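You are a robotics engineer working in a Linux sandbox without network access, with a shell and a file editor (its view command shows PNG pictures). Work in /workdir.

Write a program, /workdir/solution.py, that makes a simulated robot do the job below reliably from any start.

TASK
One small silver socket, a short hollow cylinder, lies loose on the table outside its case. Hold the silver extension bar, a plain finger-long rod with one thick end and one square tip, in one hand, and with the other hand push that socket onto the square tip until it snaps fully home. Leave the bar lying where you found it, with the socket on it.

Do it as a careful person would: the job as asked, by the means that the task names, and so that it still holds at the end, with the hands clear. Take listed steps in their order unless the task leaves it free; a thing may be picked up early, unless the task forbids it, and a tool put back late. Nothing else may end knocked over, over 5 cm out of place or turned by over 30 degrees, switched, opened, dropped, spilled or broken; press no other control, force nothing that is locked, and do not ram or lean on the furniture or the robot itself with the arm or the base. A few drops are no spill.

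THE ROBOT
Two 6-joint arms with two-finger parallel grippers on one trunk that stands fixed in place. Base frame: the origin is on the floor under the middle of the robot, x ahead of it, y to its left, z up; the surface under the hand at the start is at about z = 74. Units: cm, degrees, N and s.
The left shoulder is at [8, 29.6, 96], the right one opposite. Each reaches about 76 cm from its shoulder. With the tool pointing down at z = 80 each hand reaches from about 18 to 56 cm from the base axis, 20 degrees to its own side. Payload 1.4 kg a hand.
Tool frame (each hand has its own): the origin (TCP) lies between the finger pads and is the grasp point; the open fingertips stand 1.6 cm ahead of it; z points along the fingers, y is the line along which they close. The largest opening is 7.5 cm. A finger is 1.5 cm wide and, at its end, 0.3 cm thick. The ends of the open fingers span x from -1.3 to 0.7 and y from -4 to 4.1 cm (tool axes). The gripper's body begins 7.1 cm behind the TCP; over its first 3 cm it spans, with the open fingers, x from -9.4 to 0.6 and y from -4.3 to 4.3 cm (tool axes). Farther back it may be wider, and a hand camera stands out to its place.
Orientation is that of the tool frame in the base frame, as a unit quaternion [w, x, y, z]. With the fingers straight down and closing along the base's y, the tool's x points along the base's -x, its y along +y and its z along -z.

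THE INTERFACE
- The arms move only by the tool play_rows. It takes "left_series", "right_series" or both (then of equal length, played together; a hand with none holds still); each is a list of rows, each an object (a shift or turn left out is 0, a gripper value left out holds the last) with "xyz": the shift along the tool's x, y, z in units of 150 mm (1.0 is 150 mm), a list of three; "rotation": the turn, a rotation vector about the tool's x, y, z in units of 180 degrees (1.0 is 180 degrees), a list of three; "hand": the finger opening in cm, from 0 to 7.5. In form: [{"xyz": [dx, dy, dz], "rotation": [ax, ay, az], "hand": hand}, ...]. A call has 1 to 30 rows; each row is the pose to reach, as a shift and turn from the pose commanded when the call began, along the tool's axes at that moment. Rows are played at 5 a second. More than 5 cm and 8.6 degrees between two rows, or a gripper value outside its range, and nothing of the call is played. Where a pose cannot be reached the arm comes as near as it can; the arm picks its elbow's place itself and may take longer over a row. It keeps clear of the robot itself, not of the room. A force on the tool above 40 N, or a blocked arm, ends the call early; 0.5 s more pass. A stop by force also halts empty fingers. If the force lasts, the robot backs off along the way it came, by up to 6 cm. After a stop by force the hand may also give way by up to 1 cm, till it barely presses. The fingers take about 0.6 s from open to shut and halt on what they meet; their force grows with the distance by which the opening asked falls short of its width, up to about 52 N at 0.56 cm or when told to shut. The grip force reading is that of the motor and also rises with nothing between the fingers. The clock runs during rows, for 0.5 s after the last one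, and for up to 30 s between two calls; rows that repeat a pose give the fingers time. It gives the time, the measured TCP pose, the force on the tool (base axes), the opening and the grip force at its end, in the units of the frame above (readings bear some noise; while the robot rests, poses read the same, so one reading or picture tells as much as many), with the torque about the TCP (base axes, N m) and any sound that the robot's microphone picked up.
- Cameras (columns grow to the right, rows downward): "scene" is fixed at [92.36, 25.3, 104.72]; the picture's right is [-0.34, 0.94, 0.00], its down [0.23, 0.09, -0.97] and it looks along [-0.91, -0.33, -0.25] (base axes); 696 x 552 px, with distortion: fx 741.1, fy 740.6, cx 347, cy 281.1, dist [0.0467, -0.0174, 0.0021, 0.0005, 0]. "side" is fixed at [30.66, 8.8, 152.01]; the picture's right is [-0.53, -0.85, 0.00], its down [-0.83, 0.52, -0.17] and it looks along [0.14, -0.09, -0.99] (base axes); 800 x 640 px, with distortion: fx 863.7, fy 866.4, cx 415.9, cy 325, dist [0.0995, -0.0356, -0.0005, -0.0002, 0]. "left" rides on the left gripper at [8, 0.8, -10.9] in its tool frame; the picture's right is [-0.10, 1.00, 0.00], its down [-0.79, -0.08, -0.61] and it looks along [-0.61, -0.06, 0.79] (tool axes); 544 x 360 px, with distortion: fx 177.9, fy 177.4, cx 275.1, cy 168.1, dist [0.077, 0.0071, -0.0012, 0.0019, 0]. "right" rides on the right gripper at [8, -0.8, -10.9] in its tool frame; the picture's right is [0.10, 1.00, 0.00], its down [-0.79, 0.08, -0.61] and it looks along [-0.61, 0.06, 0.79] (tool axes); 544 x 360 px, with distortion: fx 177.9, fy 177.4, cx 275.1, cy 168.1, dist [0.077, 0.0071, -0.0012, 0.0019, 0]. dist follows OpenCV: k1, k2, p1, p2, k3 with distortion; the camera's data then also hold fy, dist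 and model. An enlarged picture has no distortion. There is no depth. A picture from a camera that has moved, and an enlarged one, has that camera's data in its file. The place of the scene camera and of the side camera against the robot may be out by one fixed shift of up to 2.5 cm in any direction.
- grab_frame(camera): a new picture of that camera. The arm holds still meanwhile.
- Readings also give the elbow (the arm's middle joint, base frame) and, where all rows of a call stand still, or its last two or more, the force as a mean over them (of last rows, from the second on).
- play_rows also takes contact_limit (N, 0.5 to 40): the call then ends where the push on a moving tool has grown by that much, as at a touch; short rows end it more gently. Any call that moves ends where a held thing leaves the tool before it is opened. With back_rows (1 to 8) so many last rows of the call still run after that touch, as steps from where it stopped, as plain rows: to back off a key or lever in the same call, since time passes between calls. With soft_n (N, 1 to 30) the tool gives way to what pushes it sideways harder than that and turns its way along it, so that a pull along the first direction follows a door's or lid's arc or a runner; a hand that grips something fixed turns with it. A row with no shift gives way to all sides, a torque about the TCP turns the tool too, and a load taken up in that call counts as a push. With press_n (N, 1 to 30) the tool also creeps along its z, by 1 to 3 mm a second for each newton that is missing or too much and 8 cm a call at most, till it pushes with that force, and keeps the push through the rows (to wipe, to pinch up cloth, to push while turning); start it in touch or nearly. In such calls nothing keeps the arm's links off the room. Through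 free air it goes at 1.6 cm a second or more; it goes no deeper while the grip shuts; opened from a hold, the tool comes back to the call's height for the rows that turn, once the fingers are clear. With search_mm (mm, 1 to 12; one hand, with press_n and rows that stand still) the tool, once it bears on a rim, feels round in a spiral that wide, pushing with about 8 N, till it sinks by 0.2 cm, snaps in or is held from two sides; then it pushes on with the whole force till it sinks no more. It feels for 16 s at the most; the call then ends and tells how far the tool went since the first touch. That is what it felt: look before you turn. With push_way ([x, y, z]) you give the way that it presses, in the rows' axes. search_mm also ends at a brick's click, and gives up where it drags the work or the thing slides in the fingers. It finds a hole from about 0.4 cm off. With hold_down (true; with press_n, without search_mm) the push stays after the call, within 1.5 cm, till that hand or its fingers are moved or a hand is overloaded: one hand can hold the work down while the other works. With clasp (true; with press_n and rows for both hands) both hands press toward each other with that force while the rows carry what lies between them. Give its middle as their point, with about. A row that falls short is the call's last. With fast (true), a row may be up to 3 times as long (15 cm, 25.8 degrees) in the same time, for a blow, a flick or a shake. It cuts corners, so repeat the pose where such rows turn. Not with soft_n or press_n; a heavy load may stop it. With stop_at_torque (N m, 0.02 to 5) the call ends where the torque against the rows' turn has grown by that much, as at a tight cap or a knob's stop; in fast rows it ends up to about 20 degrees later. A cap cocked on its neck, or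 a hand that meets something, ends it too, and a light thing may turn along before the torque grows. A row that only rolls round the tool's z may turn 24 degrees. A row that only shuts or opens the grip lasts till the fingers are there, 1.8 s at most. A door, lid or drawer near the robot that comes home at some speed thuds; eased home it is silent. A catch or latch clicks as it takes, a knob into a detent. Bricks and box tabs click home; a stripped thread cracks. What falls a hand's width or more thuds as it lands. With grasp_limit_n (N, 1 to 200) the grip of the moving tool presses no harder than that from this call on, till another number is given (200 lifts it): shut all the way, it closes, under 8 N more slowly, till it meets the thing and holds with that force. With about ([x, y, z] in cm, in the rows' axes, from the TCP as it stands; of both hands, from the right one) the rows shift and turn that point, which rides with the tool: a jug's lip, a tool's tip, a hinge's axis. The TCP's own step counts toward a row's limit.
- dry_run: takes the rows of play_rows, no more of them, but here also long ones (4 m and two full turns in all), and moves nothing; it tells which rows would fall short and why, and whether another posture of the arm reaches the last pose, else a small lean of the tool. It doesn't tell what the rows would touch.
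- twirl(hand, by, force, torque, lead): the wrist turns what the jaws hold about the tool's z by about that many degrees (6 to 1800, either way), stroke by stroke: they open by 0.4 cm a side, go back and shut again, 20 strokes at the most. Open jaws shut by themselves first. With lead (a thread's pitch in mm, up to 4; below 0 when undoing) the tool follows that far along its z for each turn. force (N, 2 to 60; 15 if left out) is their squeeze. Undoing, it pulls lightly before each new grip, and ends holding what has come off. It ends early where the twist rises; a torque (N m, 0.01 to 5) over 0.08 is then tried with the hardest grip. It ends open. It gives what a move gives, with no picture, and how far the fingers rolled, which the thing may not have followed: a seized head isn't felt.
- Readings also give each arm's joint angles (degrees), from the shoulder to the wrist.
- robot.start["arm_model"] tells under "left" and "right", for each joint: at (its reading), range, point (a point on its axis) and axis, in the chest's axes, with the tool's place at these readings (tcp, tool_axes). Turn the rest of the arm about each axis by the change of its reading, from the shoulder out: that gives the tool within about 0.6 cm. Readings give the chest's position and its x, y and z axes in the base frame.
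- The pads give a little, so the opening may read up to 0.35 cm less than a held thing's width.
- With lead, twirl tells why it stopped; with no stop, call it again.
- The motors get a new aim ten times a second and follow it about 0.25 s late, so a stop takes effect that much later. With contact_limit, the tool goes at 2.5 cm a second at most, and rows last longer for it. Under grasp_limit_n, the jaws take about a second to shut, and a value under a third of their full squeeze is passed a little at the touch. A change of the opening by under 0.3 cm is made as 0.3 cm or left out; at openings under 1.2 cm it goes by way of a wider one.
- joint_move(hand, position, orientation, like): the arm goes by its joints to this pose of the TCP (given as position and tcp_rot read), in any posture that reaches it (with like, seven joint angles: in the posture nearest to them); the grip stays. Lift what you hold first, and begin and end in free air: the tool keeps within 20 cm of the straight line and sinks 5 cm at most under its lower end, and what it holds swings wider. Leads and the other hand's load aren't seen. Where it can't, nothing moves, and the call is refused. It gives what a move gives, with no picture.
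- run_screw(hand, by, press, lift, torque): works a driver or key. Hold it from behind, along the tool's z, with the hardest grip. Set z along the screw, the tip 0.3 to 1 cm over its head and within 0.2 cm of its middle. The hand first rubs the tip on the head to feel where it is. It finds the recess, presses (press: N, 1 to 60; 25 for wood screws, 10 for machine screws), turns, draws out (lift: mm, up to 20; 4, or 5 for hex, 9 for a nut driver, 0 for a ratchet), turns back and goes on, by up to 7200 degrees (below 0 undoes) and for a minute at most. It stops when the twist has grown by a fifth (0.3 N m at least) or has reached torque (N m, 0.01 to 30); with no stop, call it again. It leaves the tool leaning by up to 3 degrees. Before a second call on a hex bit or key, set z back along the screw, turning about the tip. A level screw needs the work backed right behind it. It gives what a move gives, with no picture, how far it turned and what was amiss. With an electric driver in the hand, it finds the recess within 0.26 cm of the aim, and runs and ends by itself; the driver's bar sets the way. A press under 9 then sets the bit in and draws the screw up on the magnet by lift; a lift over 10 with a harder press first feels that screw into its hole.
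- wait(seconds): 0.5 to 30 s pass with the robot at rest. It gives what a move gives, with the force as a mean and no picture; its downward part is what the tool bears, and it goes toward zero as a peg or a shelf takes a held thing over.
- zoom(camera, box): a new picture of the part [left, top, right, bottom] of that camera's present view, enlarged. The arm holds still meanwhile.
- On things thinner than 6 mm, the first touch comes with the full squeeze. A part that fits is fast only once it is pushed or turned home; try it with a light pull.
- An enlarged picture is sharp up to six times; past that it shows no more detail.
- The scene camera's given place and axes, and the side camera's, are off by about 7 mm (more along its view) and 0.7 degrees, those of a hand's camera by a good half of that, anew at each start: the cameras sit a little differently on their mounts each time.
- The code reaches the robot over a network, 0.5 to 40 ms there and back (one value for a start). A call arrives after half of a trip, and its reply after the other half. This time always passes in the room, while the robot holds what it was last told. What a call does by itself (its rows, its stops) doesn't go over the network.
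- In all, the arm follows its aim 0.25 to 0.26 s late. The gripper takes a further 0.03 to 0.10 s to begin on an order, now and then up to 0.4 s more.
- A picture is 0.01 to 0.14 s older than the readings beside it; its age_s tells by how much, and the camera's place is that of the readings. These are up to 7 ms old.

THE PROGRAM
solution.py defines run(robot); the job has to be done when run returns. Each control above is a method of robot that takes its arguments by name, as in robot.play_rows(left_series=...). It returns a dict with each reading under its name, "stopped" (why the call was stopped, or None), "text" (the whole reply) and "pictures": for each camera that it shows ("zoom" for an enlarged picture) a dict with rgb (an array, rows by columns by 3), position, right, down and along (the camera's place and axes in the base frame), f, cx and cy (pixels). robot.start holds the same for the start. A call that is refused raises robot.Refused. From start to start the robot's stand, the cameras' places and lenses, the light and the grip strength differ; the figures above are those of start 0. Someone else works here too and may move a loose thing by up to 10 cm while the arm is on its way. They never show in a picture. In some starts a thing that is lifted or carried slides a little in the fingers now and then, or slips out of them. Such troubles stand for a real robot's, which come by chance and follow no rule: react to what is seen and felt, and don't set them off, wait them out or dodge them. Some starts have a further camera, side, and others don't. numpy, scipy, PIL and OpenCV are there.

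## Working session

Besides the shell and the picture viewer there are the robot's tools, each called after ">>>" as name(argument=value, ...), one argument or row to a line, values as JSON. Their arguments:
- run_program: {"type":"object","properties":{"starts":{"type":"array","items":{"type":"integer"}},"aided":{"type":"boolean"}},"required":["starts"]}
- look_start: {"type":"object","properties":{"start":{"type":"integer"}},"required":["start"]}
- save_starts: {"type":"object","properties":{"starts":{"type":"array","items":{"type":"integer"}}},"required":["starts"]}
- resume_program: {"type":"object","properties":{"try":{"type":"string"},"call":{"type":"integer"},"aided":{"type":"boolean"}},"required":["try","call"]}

Start 0 reads:
clock: 0.0
left_position: [39.64, 21.87, 92.13]
left_tcp_rot: [0.002, 0.0, 1.0, 0.003]
left_wrist_force: [0.0, 0.2, -0.1]
left_moment: [-0.04, 0.0, -0.01]
left_width: 7.5
left_gripper_force: 0.1
left_joint angles: [12.2, 26.6, 0.0, 84.9, 68.3, 90.3, 12.2]
left_elbow: [19.5, 27.09, 119.6]
right_position: [36.8, -14.13, 92.14]
right_tcp_rot: [0.001, 0.0, 1.0, 0.004]
right_wrist_force: [-0.4, 0.2, 0.1]
right_moment: [0.02, 0.01, 0.01]
right_width: 7.5
right_gripper_force: 0.0
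right_joint angles: [24.1, 25.9, 0.0, 86.0, 67.8, 89.6, 24.0]
right_elbow: [18.3, -24.49, 119.8]
chest position: [-0.01, -0.0, 95.99]
chest axes: [[1.0, -0.0002, 0.0], [0.0002, 1.0, 0.0], [0.0, 0.0, 1.0]]
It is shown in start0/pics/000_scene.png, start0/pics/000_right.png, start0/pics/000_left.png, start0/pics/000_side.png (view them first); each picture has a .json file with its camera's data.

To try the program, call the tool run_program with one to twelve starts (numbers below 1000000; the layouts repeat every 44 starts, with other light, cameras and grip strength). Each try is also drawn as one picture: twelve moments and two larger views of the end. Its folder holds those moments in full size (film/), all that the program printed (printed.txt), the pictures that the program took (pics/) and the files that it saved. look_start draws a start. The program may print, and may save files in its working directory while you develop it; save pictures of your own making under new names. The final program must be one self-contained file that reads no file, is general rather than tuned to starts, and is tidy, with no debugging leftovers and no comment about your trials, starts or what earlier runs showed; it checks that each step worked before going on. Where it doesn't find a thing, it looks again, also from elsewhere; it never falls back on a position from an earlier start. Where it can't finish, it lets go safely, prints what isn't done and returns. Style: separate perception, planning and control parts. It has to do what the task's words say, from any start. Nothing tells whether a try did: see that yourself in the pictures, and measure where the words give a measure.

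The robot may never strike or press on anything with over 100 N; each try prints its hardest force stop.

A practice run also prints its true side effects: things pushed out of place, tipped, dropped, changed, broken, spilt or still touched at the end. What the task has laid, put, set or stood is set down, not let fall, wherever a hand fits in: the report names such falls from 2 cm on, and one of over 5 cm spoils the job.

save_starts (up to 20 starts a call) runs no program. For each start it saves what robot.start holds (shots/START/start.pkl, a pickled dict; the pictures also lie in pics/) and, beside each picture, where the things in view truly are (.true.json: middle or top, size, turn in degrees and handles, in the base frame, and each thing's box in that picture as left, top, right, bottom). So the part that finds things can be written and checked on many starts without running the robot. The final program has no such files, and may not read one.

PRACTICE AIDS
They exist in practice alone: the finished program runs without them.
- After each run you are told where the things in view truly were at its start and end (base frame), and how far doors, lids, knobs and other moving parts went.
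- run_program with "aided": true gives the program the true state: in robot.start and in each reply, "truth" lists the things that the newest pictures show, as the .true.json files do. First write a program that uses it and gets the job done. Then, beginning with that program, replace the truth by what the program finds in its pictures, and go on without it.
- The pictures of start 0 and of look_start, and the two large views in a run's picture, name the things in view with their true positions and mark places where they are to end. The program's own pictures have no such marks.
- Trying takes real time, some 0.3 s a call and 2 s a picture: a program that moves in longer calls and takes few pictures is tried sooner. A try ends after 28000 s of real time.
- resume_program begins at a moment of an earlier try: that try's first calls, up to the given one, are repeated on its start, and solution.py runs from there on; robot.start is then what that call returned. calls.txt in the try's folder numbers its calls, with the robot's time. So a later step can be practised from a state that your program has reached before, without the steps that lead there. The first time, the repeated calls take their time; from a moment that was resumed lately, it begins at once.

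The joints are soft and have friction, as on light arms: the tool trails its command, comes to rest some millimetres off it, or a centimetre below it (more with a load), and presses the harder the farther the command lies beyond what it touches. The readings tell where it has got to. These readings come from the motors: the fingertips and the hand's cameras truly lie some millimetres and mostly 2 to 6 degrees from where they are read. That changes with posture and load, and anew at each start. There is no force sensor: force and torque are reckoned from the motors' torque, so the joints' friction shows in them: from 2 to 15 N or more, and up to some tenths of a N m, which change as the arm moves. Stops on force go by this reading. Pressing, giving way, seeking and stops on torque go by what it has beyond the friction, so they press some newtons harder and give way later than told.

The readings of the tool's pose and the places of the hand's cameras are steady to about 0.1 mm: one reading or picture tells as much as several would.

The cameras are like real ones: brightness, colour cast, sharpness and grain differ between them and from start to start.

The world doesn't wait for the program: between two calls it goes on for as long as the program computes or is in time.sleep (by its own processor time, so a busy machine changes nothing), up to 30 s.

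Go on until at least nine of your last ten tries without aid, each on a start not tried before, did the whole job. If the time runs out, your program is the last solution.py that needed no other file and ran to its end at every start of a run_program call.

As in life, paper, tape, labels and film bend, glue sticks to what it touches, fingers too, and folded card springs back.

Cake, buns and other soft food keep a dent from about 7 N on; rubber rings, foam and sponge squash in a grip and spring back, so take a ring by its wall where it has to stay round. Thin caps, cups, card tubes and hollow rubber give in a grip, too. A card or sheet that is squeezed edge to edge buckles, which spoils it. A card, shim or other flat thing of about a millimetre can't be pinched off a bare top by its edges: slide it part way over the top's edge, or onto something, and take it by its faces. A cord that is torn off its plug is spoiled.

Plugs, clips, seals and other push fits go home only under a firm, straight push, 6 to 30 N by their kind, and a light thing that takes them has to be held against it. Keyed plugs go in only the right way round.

```bash
cd /workdir; ls -laR . | head -50; cat start0/pics/*.json; nproc; python3 -c "import cv2, scipy, numpy; print(cv2.__version__, scipy.__version__, numpy.__version__)"; pip list 2>/dev/null
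```

```text
.:
total 16
drwxr-xr-x  4 agent agent 4096 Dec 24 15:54 .
drwxr-xr-x 22 root  root  4096 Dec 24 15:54 ..
drwxr-xr-x  2 agent agent 4096 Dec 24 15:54 pics
drwxr-xr-x  3 agent agent 4096 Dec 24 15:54 start0

./pics:
total 8
drwxr-xr-x 2 agent agent 4096 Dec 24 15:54 .
drwxr-xr-x 4 agent agent 4096 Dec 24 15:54 ..

./start0:
total 12
drwxr-xr-x 3 agent agent 4096 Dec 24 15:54 .
drwxr-xr-x 4 agent agent 4096 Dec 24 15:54 ..
drwxr-xr-x 2 agent agent 4096 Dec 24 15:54 pics

./start0/pics:
total 1640
drwxr-xr-x 2 agent agent   4096 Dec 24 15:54 .
drwxr-xr-x 3 agent agent   4096 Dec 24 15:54 ..
-rw-r--r-- 1 agent agent    272 Jan  1  1970 000_left.json
-rw-r--r-- 1 agent agent 301685 Jan  1  1970 000_left.png
-rw-r--r-- 1 agent agent    273 Jan  1  1970 000_right.json
-rw-r--r-- 1 agent agent 231380 Jan  1  1970 000_right.png
-rw-r--r-- 1 agent agent    269 Jan  1  1970 000_scene.json
-rw-r--r-- 1 agent agent 437265 Jan  1  1970 000_scene.png
-rw-r--r-- 1 agent agent    275 Jan  1  1970 000_side.json
-rw-r--r-- 1 agent agent 678421 Jan  1  1970 000_side.png
{"position": [31.64, 22.61, 103.09], "right": [0.0971, 0.9953, 0.0053], "down": [0.785, -0.0799, 0.6144], "along": [0.6119, -0.0555, -0.789], "f": 177.9, "cx": 275.1, "cy": 168.1, "fy": 177.4, "dist": [0.077, 0.0071, -0.0012, 0.0019, 0], "model": "radial", "age_s": 0.029}{"position": [28.78, -15.1, 103.09], "right": [-0.0981, 0.9951, 0.0094], "down": [0.7864, 0.0717, 0.6135], "along": [0.6098, 0.0676, -0.7896], "f": 177.9, "cx": 275.1, "cy": 168.1, "fy": 177.4, "dist": [0.077, 0.0071, -0.0012, 0.0019, 0], "model": "radial", "age_s": 0.038}{"position": [92.36, 25.3, 104.72], "right": [-0.3412, 0.94, 0.0], "down": [0.2341, 0.085, -0.9685], "along": [-0.9104, -0.3304, -0.249], "f": 741.1, "cx": 347.0, "cy": 281.1, "fy":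 740.6, "dist": [0.0467, -0.0174, 0.0021, 0.0005, 0], "model": "radial", "age_s": 0.125}{"position": [30.66, 8.8, 152.01], "right": [-0.5324, -0.8465, 0.0], "down": [-0.8344, 0.5248, -0.1687], "along": [0.1428, -0.0898, -0.9857], "f": 863.7, "cx": 415.9, "cy": 325.0, "fy": 866.4, "dist": [0.0995, -0.0356, -0.0005, -0.0002, 0], "model": "radial", "age_s": 0.094}2
4.12.0 1.16.1 2.3.5
```

View /workdir/start0/pics/000_scene.png

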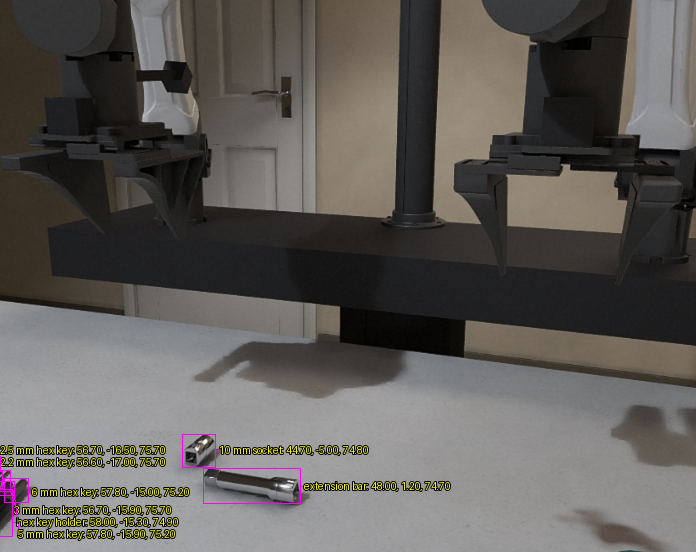

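View /workdir/start0/pics/000_side.png

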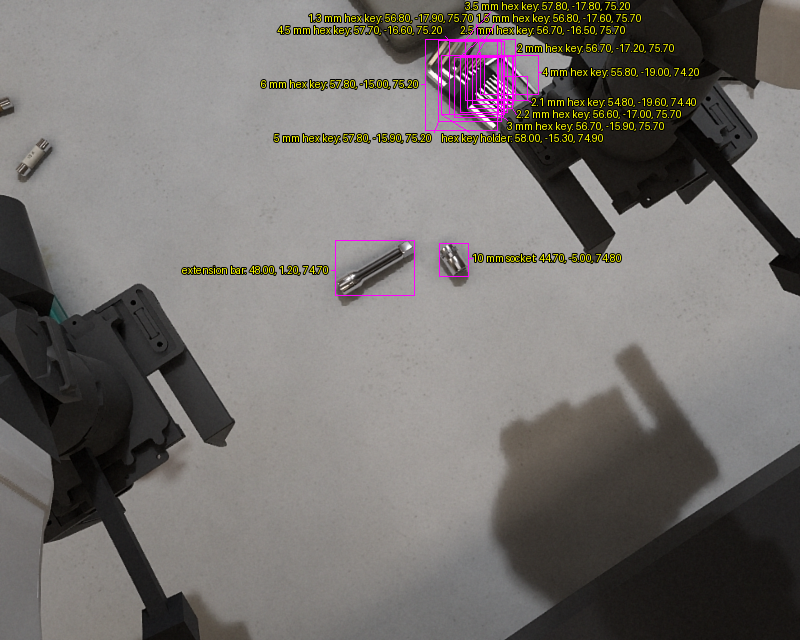

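View /workdir/start0/pics/000_left.png

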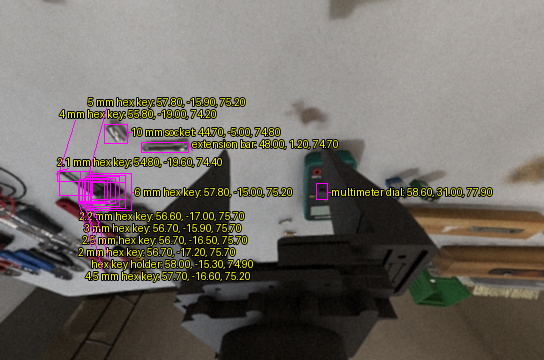

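View /workdir/start0/pics/000_right.png

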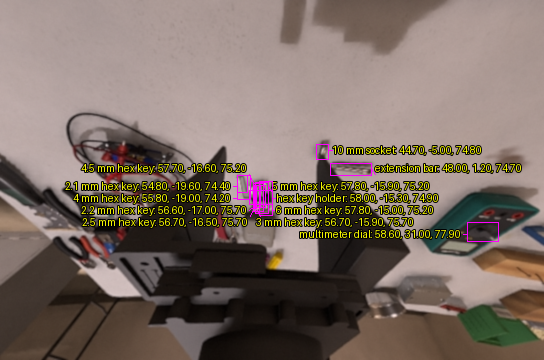

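>>> save_starts(
  starts=[0,1,2,3,4,5,6,7,8,9,10,11,12,13,14,15,16,17,18,19],
)

```text
shots/0: start.pkl, pics/000_scene.true.json, pics/000_right.true.json, pics/000_left.true.json, pics/000_side.true.json
shots/1: start.pkl, pics/000_scene.true.json, pics/000_right.true.json, pics/000_left.true.json, pics/000_side.true.json
shots/2: start.pkl, pics/000_scene.true.json, pics/000_right.true.json, pics/000_left.true.json, pics/000_side.true.json
shots/3: start.pkl, pics/000_scene.true.json, pics/000_right.true.json, pics/000_left.true.json, pics/000_side.true.json
shots/4: start.pkl, pics/000_scene.true.json, pics/000_right.true.json, pics/000_left.true.json, pics/000_side.true.json
shots/5: start.pkl, pics/000_scene.true.json, pics/000_right.true.json, pics/000_left.true.json, pics/000_side.true.json
shots/6: start.pkl, pics/000_scene.true.json, pics/000_right.true.json, pics/000_left.true.json, pics/000_side.true.json
shots/7: start.pkl, pics/000_scene.true.json, pics/000_right.true.json, pics/000_left.true.json, pics/000_side.true.json
shots/8: start.pkl, pics/000_scene.true.json, pics/000_right.true.json, pics/000_left.true.json, pics/000_side.true.json
shots/9: start.pkl, pics/000_scene.true.json, pics/000_right.true.json, pics/000_left.true.json, pics/000_side.true.json
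shots/10: start.pkl, pics/000_scene.true.json, pics/000_right.true.json, pics/000_left.true.json, pics/000_side.true.json
shots/11: start.pkl, pics/000_scene.true.json, pics/000_right.true.json, pics/000_left.true.json, pics/000_side.true.json
shots/12: start.pkl, pics/000_scene.true.json, pics/000_right.true.json, pics/000_left.true.json, pics/000_side.true.json
shots/13: start.pkl, pics/000_scene.true.json, pics/000_right.true.json, pics/000_left.true.json, pics/000_side.true.json
shots/14: start.pkl, pics/000_scene.true.json, pics/000_right.true.json, pics/000_left.true.json, pics/000_side.true.json
shots/15: start.pkl, pics/000_scene.true.json, pics/000_right.true.json, pics/000_left.true.json, pics/000_side.true.json
shots/16: start.pkl, pics/000_scene.true.json, pics/000_right.true.json, pics/000_left.true.json, pics/000_side.true.json
shots/17: start.pkl, pics/000_scene.true.json, pics/000_right.true.json, pics/000_left.true.json, pics/000_side.true.json
shots/18: start.pkl, pics/000_scene.true.json, pics/000_right.true.json, pics/000_left.true.json, pics/000_side.true.json
shots/19: start.pkl, pics/000_scene.true.json, pics/000_right.true.json, pics/000_left.true.json, pics/000_side.true.json
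```

>>> save_starts(
  starts=[20,21,22,23,24,25,26,27,28,29,30,31,32,33,34,35,36,37,38,39],
)

```text
shots/20: start.pkl, pics/000_scene.true.json, pics/000_right.true.json, pics/000_left.true.json, pics/000_side.true.json
shots/21: start.pkl, pics/000_scene.true.json, pics/000_right.true.json, pics/000_left.true.json, pics/000_side.true.json
shots/22: start.pkl, pics/000_scene.true.json, pics/000_right.true.json, pics/000_left.true.json, pics/000_side.true.json
shots/23: start.pkl, pics/000_scene.true.json, pics/000_right.true.json, pics/000_left.true.json, pics/000_side.true.json
shots/24: start.pkl, pics/000_scene.true.json, pics/000_right.true.json, pics/000_left.true.json, pics/000_side.true.json
shots/25: start.pkl, pics/000_scene.true.json, pics/000_right.true.json, pics/000_left.true.json, pics/000_side.true.json
shots/26: start.pkl, pics/000_scene.true.json, pics/000_right.true.json, pics/000_left.true.json, pics/000_side.true.json
shots/27: start.pkl, pics/000_scene.true.json, pics/000_right.true.json, pics/000_left.true.json, pics/000_side.true.json
shots/28: start.pkl, pics/000_scene.true.json, pics/000_right.true.json, pics/000_left.true.json, pics/000_side.true.json
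shots/29: start.pkl, pics/000_scene.true.json, pics/000_right.true.json, pics/000_left.true.json, pics/000_side.true.json
shots/30: start.pkl, pics/000_scene.true.json, pics/000_right.true.json, pics/000_left.true.json, pics/000_side.true.json
shots/31: start.pkl, pics/000_scene.true.json, pics/000_right.true.json, pics/000_left.true.json, pics/000_side.true.json
shots/32: start.pkl, pics/000_scene.true.json, pics/000_right.true.json, pics/000_left.true.json, pics/000_side.true.json
shots/33: start.pkl, pics/000_scene.true.json, pics/000_right.true.json, pics/000_left.true.json, pics/000_side.true.json
shots/34: start.pkl, pics/000_scene.true.json, pics/000_right.true.json, pics/000_left.true.json, pics/000_side.true.json
shots/35: start.pkl, pics/000_scene.true.json, pics/000_right.true.json, pics/000_left.true.json, pics/000_side.true.json
shots/36: start.pkl, pics/000_scene.true.json, pics/000_right.true.json, pics/000_left.true.json, pics/000_side.true.json
shots/37: start.pkl, pics/000_scene.true.json, pics/000_right.true.json, pics/000_left.true.json, pics/000_side.true.json
shots/38: start.pkl, pics/000_scene.true.json, pics/000_right.true.json, pics/000_left.true.json, pics/000_side.true.json
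shots/39: start.pkl, pics/000_scene.true.json, pics/000_right.true.json, pics/000_left.true.json, pics/000_side.true.json
```

```bash
cd /workdir; ls shots/0 shots/0/pics; cat shots/0/pics/000_scene.true.json | head -c 3000; python3 -c "
import pickle
d=pickle.load(open('shots/0/start.pkl','rb'))
for k,v in d.items():
    if k=='pictures':
        for c,p in v.items(): print(c,{a:(b if a!='rgb' else b.shape) for a,b in p.items()})
    else: print(k,repr(v))
"
```

```text
shots/0:
pics
start.pkl

shots/0/pics:
000_left.json
000_left.png
000_left.true.json
000_right.json
000_right.png
000_right.true.json
000_scene.json
000_scene.png
000_scene.true.json
000_side.json
000_side.png
000_side.true.json
{"time_s": 0.0, "things": [{"name": "extension bar", "centre": [48.0, 1.2, 74.7], "size": [1.6, 1.7, 7.5], "yaw": 0.0, "tilt": 92, "foot_top_z": [73.5, 76.0], "box": [203, 468, 300, 503]}, {"name": "10 mm socket", "centre": [44.7, -5.0, 74.8], "size": [1.6, 1.6, 2.5], "yaw": -90.0, "tilt": 90, "foot_top_z": [74.0, 75.6], "box": [182, 434, 215, 467]}, {"name": "2.1 mm hex key", "centre": [54.8, -19.6, 74.4], "size": [4.8, 1.4, 0.8], "yaw": -170.0, "tilt": 1, "foot_top_z": [74.0, 74.8]}, {"name": "multimeter dial", "centre": [58.6, 31.0, 77.9], "moves": "turns", "axis": [0.0, 0.0, -1.0], "pivot": [58.6, 31.0, 77.4], "now": -60.0, "shut_open": [-60.0, 60.0]}, {"name": "2.2 mm hex key", "centre": [56.6, -17.0, 75.7], "size": [1.6, 0.8, 5.4], "yaw": -74.0, "tilt": 90, "foot_top_z": [75.3, 76.1], "box": [-13, 470, -5, 481]}, {"name": "3 mm hex key", "centre": [56.7, -15.9, 75.7], "size": [2.0, 0.9, 6.0], "yaw": -74.0, "tilt": 90, "foot_top_z": [75.3, 76.2], "box": [-12, 470, 10, 491]}, {"name": "2.5 mm hex key", "centre": [56.7, -16.5, 75.7], "size": [1.9, 0.9, 5.6], "yaw": -74.0, "tilt":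 90, "foot_top_z": [75.3, 76.2], "box": [-13, 471, 2, 488]}, {"name": "2 mm hex key", "centre": [56.7, -17.2, 75.7], "size": [1.4, 0.8, 4.9], "yaw": -74.0, "tilt": 90, "foot_top_z": [75.3, 76.1]}, {"name": "1.5 mm hex key", "centre": [56.8, -17.6, 75.7], "size": [1.3, 0.7, 4.5], "yaw": -74.0, "tilt": 90, "foot_top_z": [75.4, 76.1]}, {"name": "1.3 mm hex key", "centre": [56.8, -17.9, 75.7], "size": [1.1, 0.7, 4.2], "yaw": -74.0, "tilt": 90, "foot_top_z": [75.4, 76.0]}, {"name": "4 mm hex key", "centre": [55.8, -19.0, 74.2], "size": [6.9, 2.2, 0.4], "yaw": 8.0, "tilt": 0, "foot_top_z": [74.0, 74.4]}, {"name": "hex key holder", "centre": [58.0, -15.3, 74.9], "size": [4.5, 1.9, 3.1], "yaw": -74.0, "tilt": 90, "foot_top_z": [74.0, 75.9], "box": [-14, 489, 12, 536]}, {"name": "4.5 mm hex key", "centre": [57.7, -16.6, 75.2], "size": [2.5, 1.7, 7.0], "yaw": -74.0, "tilt": 90, "foot_top_z": [74.3, 76.1]}, {"name": "5 mm hex key", "centre": [57.8, -15.9, 75.2], "size": [2.9, 1.8, 7.7], "yaw": -74.0, "tilt": 90, "foot_top_z": [74.3, 76.1], "box": [-3, 481, 14, 495]}, {"name": "3.5 mm hex key", "centre": [57.8, -17.8, 75.2], "size": [1.7, 1.6, 6.0], "yaw": -74.0, "tilt": 90, "foot_top_z": [74.4, 76.0]}, {"name": "6 mm hex key", "centre": [57.8, -15.0, 75.2], "size": [3.3, 1.8, 8.8], "yaw": -74.0, "tilt": 90, "foot_top_z": [74.2, 76.1], "box": [4, 478, 28, 502]}]}stopped None
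text 'clock: 0.0\nleft_position: [39.64, 21.87, 92.13]\nleft_tcp_rot: [0.002, 0.0, 1.0, 0.003]\nleft_wrist_force: [0.0, 0.2, -0.1]\nleft_moment: [-0.04, 0.0, -0.01]\nleft_width: 7.5\nleft_gripper_force: 0.1\nleft_joint angles: [12.2, 26.6, 0.0, 84.9, 68.3, 90.3, 12.2]\nleft_elbow: [19.5, 27.09, 119.6]\nright_position: [36.8, -14.13, 92.14]\nright_tcp_rot: [0.001, 0.0, 1.0, 0.004]\nright_wrist_force: [-0.4, 0.2, 0.1]\nright_moment: [0.02, 0.01, 0.01]\nright_width: 7.5\nright_gripper_force: 0.0\nright_joint angles: [24.1, 25.9, 0.0, 86.0, 67.8, 89.6, 24.0]\nright_elbow: [18.3, -24.49, 119.8]\nchest position: [-0.01, -0.0, 95.99]\nchest axes: [[1.0, -0.0002, 0.0], [0.0002, 1.0, 0.0], [0.0, 0.0, 1.0]]'
clock 0.0
left_position [39.64, 21.87, 92.13]
left_tcp_rot [0.002, 0.0, 1.0, 0.003]
left_wrist_force [0.0, 0.2, -0.1]
left_moment [-0.04, 0.0, -0.01]
left_width 7.5
left_gripper_force 0.1
left_joint angles [12.2, 26.6, 0.0, 84.9, 68.3, 90.3, 12.2]
left_elbow [19.5, 27.09, 119.6]
right_position [36.8, -14.13, 92.14]
right_tcp_rot [0.001, 0.0, 1.0, 0.004]
right_wrist_force [-0.4, 0.2, 0.1]
right_moment [0.02, 0.01, 0.01]
right_width 7.5
right_gripper_force 0.0
right_joint angles [24.1, 25.9, 0.0, 86.0, 67.8, 89.6, 24.0]
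right_elbow [18.3, -24.49, 119.8]
chest position [-0.01, -0.0, 95.99]
chest axes [[1.0, -0.0002, 0.0], [0.0002, 1.0, 0.0], [0.0, 0.0, 1.0]]
scene {'position': array([ 92.36,  25.3 , 104.72]), 'right': array([-0.3412,  0.94  ,  0.    ]), 'down': array([ 0.2341,  0.085 , -0.9685]), 'along': array([-0.9104, -0.3304, -0.249 ]), 'f': 741.1, 'cx': 347.0, 'cy': 281.1, 'fy': 740.6, 'dist': array([ 0.0467, -0.0174,  0.0021,  0.0005,  0.    ]), 'model': 'radial', 'age_s': 0.125, 'rgb': (552, 696, 3)}
right {'position': array([ 28.78, -15.1 , 103.09]), 'right': array([-0.0981,  0.9951,  0.0094]), 'down': array([0.7864, 0.0717, 0.6135]), 'along': array([ 0.6098,  0.0676, -0.7896]), 'f': 177.9, 'cx': 275.1, 'cy': 168.1, 'fy': 177.4, 'dist': array([ 0.077 ,  0.0071, -0.0012,  0.0019,  0.    ]), 'model': 'radial', 'age_s': 0.038, 'rgb': (360, 544, 3)}
left {'position': array([ 31.64,  22.61, 103.09]), 'right': array([0.0971, 0.9953, 0.0053]), 'down': array([ 0.785 , -0.0799,  0.6144]), 'along': array([ 0.6119, -0.0555, -0.789 ]), 'f': 177.9, 'cx': 275.1, 'cy': 168.1, 'fy': 177.4, 'dist': array([ 0.077 ,  0.0071, -0.0012,  0.0019,  0.    ]), 'model': 'radial', 'age_s': 0.029, 'rgb': (360, 544, 3)}
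side {'position': array([ 30.66,   8.8 , 152.01]), 'right': array([-0.5324, -0.8465,  0.    ]), 'down': array([-0.8344,  0.5248, -0.1687]), 'along': array([ 0.1428, -0.0898, -0.9857]), 'f': 863.7, 'cx': 415.9, 'cy': 325.0, 'fy': 866.4, 'dist': array([ 0.0995, -0.0356, -0.0005, -0.0002,  0.    ]), 'model': 'radial', 'age_s': 0.094, 'rgb': (640, 800, 3)}
arm_model {'left': {'at': [12.2, 26.62, 0.0, 84.89, 68.33, 90.32, 12.24], 'range': [[-148.0, 173.0], [-88.0, 118.0], [0.0, 0.0], [2.0, 175.0], [-88.0, 88.0], [2.0, 178.0], [-118.0, 118.0]], 'point': [[6.0, 30.0, -4.09], [7.95, 29.57, 0.0], [7.95, 29.57, 0.0], [19.52, 27.07, 23.6], [43.95, 21.79, 20.2], [47.83, 20.96, 12.81], [43.98, 21.81, 9.27]], 'axis': [[0.0, 0.0, -1.0], [0.2113, 0.9774, 0.0], [0.0, 0.0, 0.0], [0.2113, 0.9774, 0.0], [0.2113, 0.9774, 0.0], [0.9774, -0.2113, 0.0028], [-0.0039, -0.0048, 1.0]], 'slides': [False, False, False, False, False, False, False], 'tcp': [39.63, 21.87, -3.85], 'tool_axes': [[-1.0, -0.0006, -0.0039], [-0.0007, 1.0, 0.0048], [0.0039, 0.0048, -1.0]]}, 'right': {'at': [24.09, 25.89, 0.0, 86.03, 67.79, 89.56, 24.03], 'range': [[-148.0, 173.0], [-88.0, 118.0], [0.0, 0.0], [2.0, 175.0], [-88.0, 88.0], [2.0, 178.0], [-118.0, 118.0]], 'point': [[6.0, -30.0, -4.09], [7.82, -29.18, 0.0], [7.82, -29.18, 0.0], [18.35, -24.48, 23.75], [41.14, -14.28, 20.17], [44.78, -12.66, 12.79], [41.18, -14.24, 9.24]], 'axis': [[0.0, 0.0, 1.0], [-0.4082, 0.9129, 0.0], [0.0, 0.0, 0.0], [-0.4082, 0.9129, 0.0], [-0.4082, 0.9129, 0.0], [-0.9129, -0.4082, -0.005], [0.0014, 0.0091, -1.0]], 'slides': [False, False, False, False, False, False, False], 'tcp': [36.8, -14.12, -3.87], 'tool_axes': [[-1.0, -0.001, -0.0014], [-0.001, 1.0, 0.0091], [0.0014, 0.0091, -1.0]]}}
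```

>>> save_starts(
  starts=[40,41,42,43,44,45,46,47],
)

```text
shots/40: start.pkl, pics/000_scene.true.json, pics/000_right.true.json, pics/000_left.true.json, pics/000_side.true.json
shots/41: start.pkl, pics/000_scene.true.json, pics/000_right.true.json, pics/000_left.true.json, pics/000_side.true.json
shots/42: start.pkl, pics/000_scene.true.json, pics/000_right.true.json, pics/000_left.true.json, pics/000_side.true.json
shots/43: start.pkl, pics/000_scene.true.json, pics/000_right.true.json, pics/000_left.true.json, pics/000_side.true.json
shots/44: start.pkl, pics/000_scene.true.json, pics/000_right.true.json, pics/000_left.true.json, pics/000_side.true.json
shots/45: start.pkl, pics/000_scene.true.json, pics/000_right.true.json, pics/000_left.true.json, pics/000_side.true.json
shots/46: start.pkl, pics/000_scene.true.json, pics/000_right.true.json, pics/000_left.true.json, pics/000_side.true.json
shots/47: start.pkl, pics/000_scene.true.json, pics/000_right.true.json, pics/000_left.true.json, pics/000_side.true.json
```

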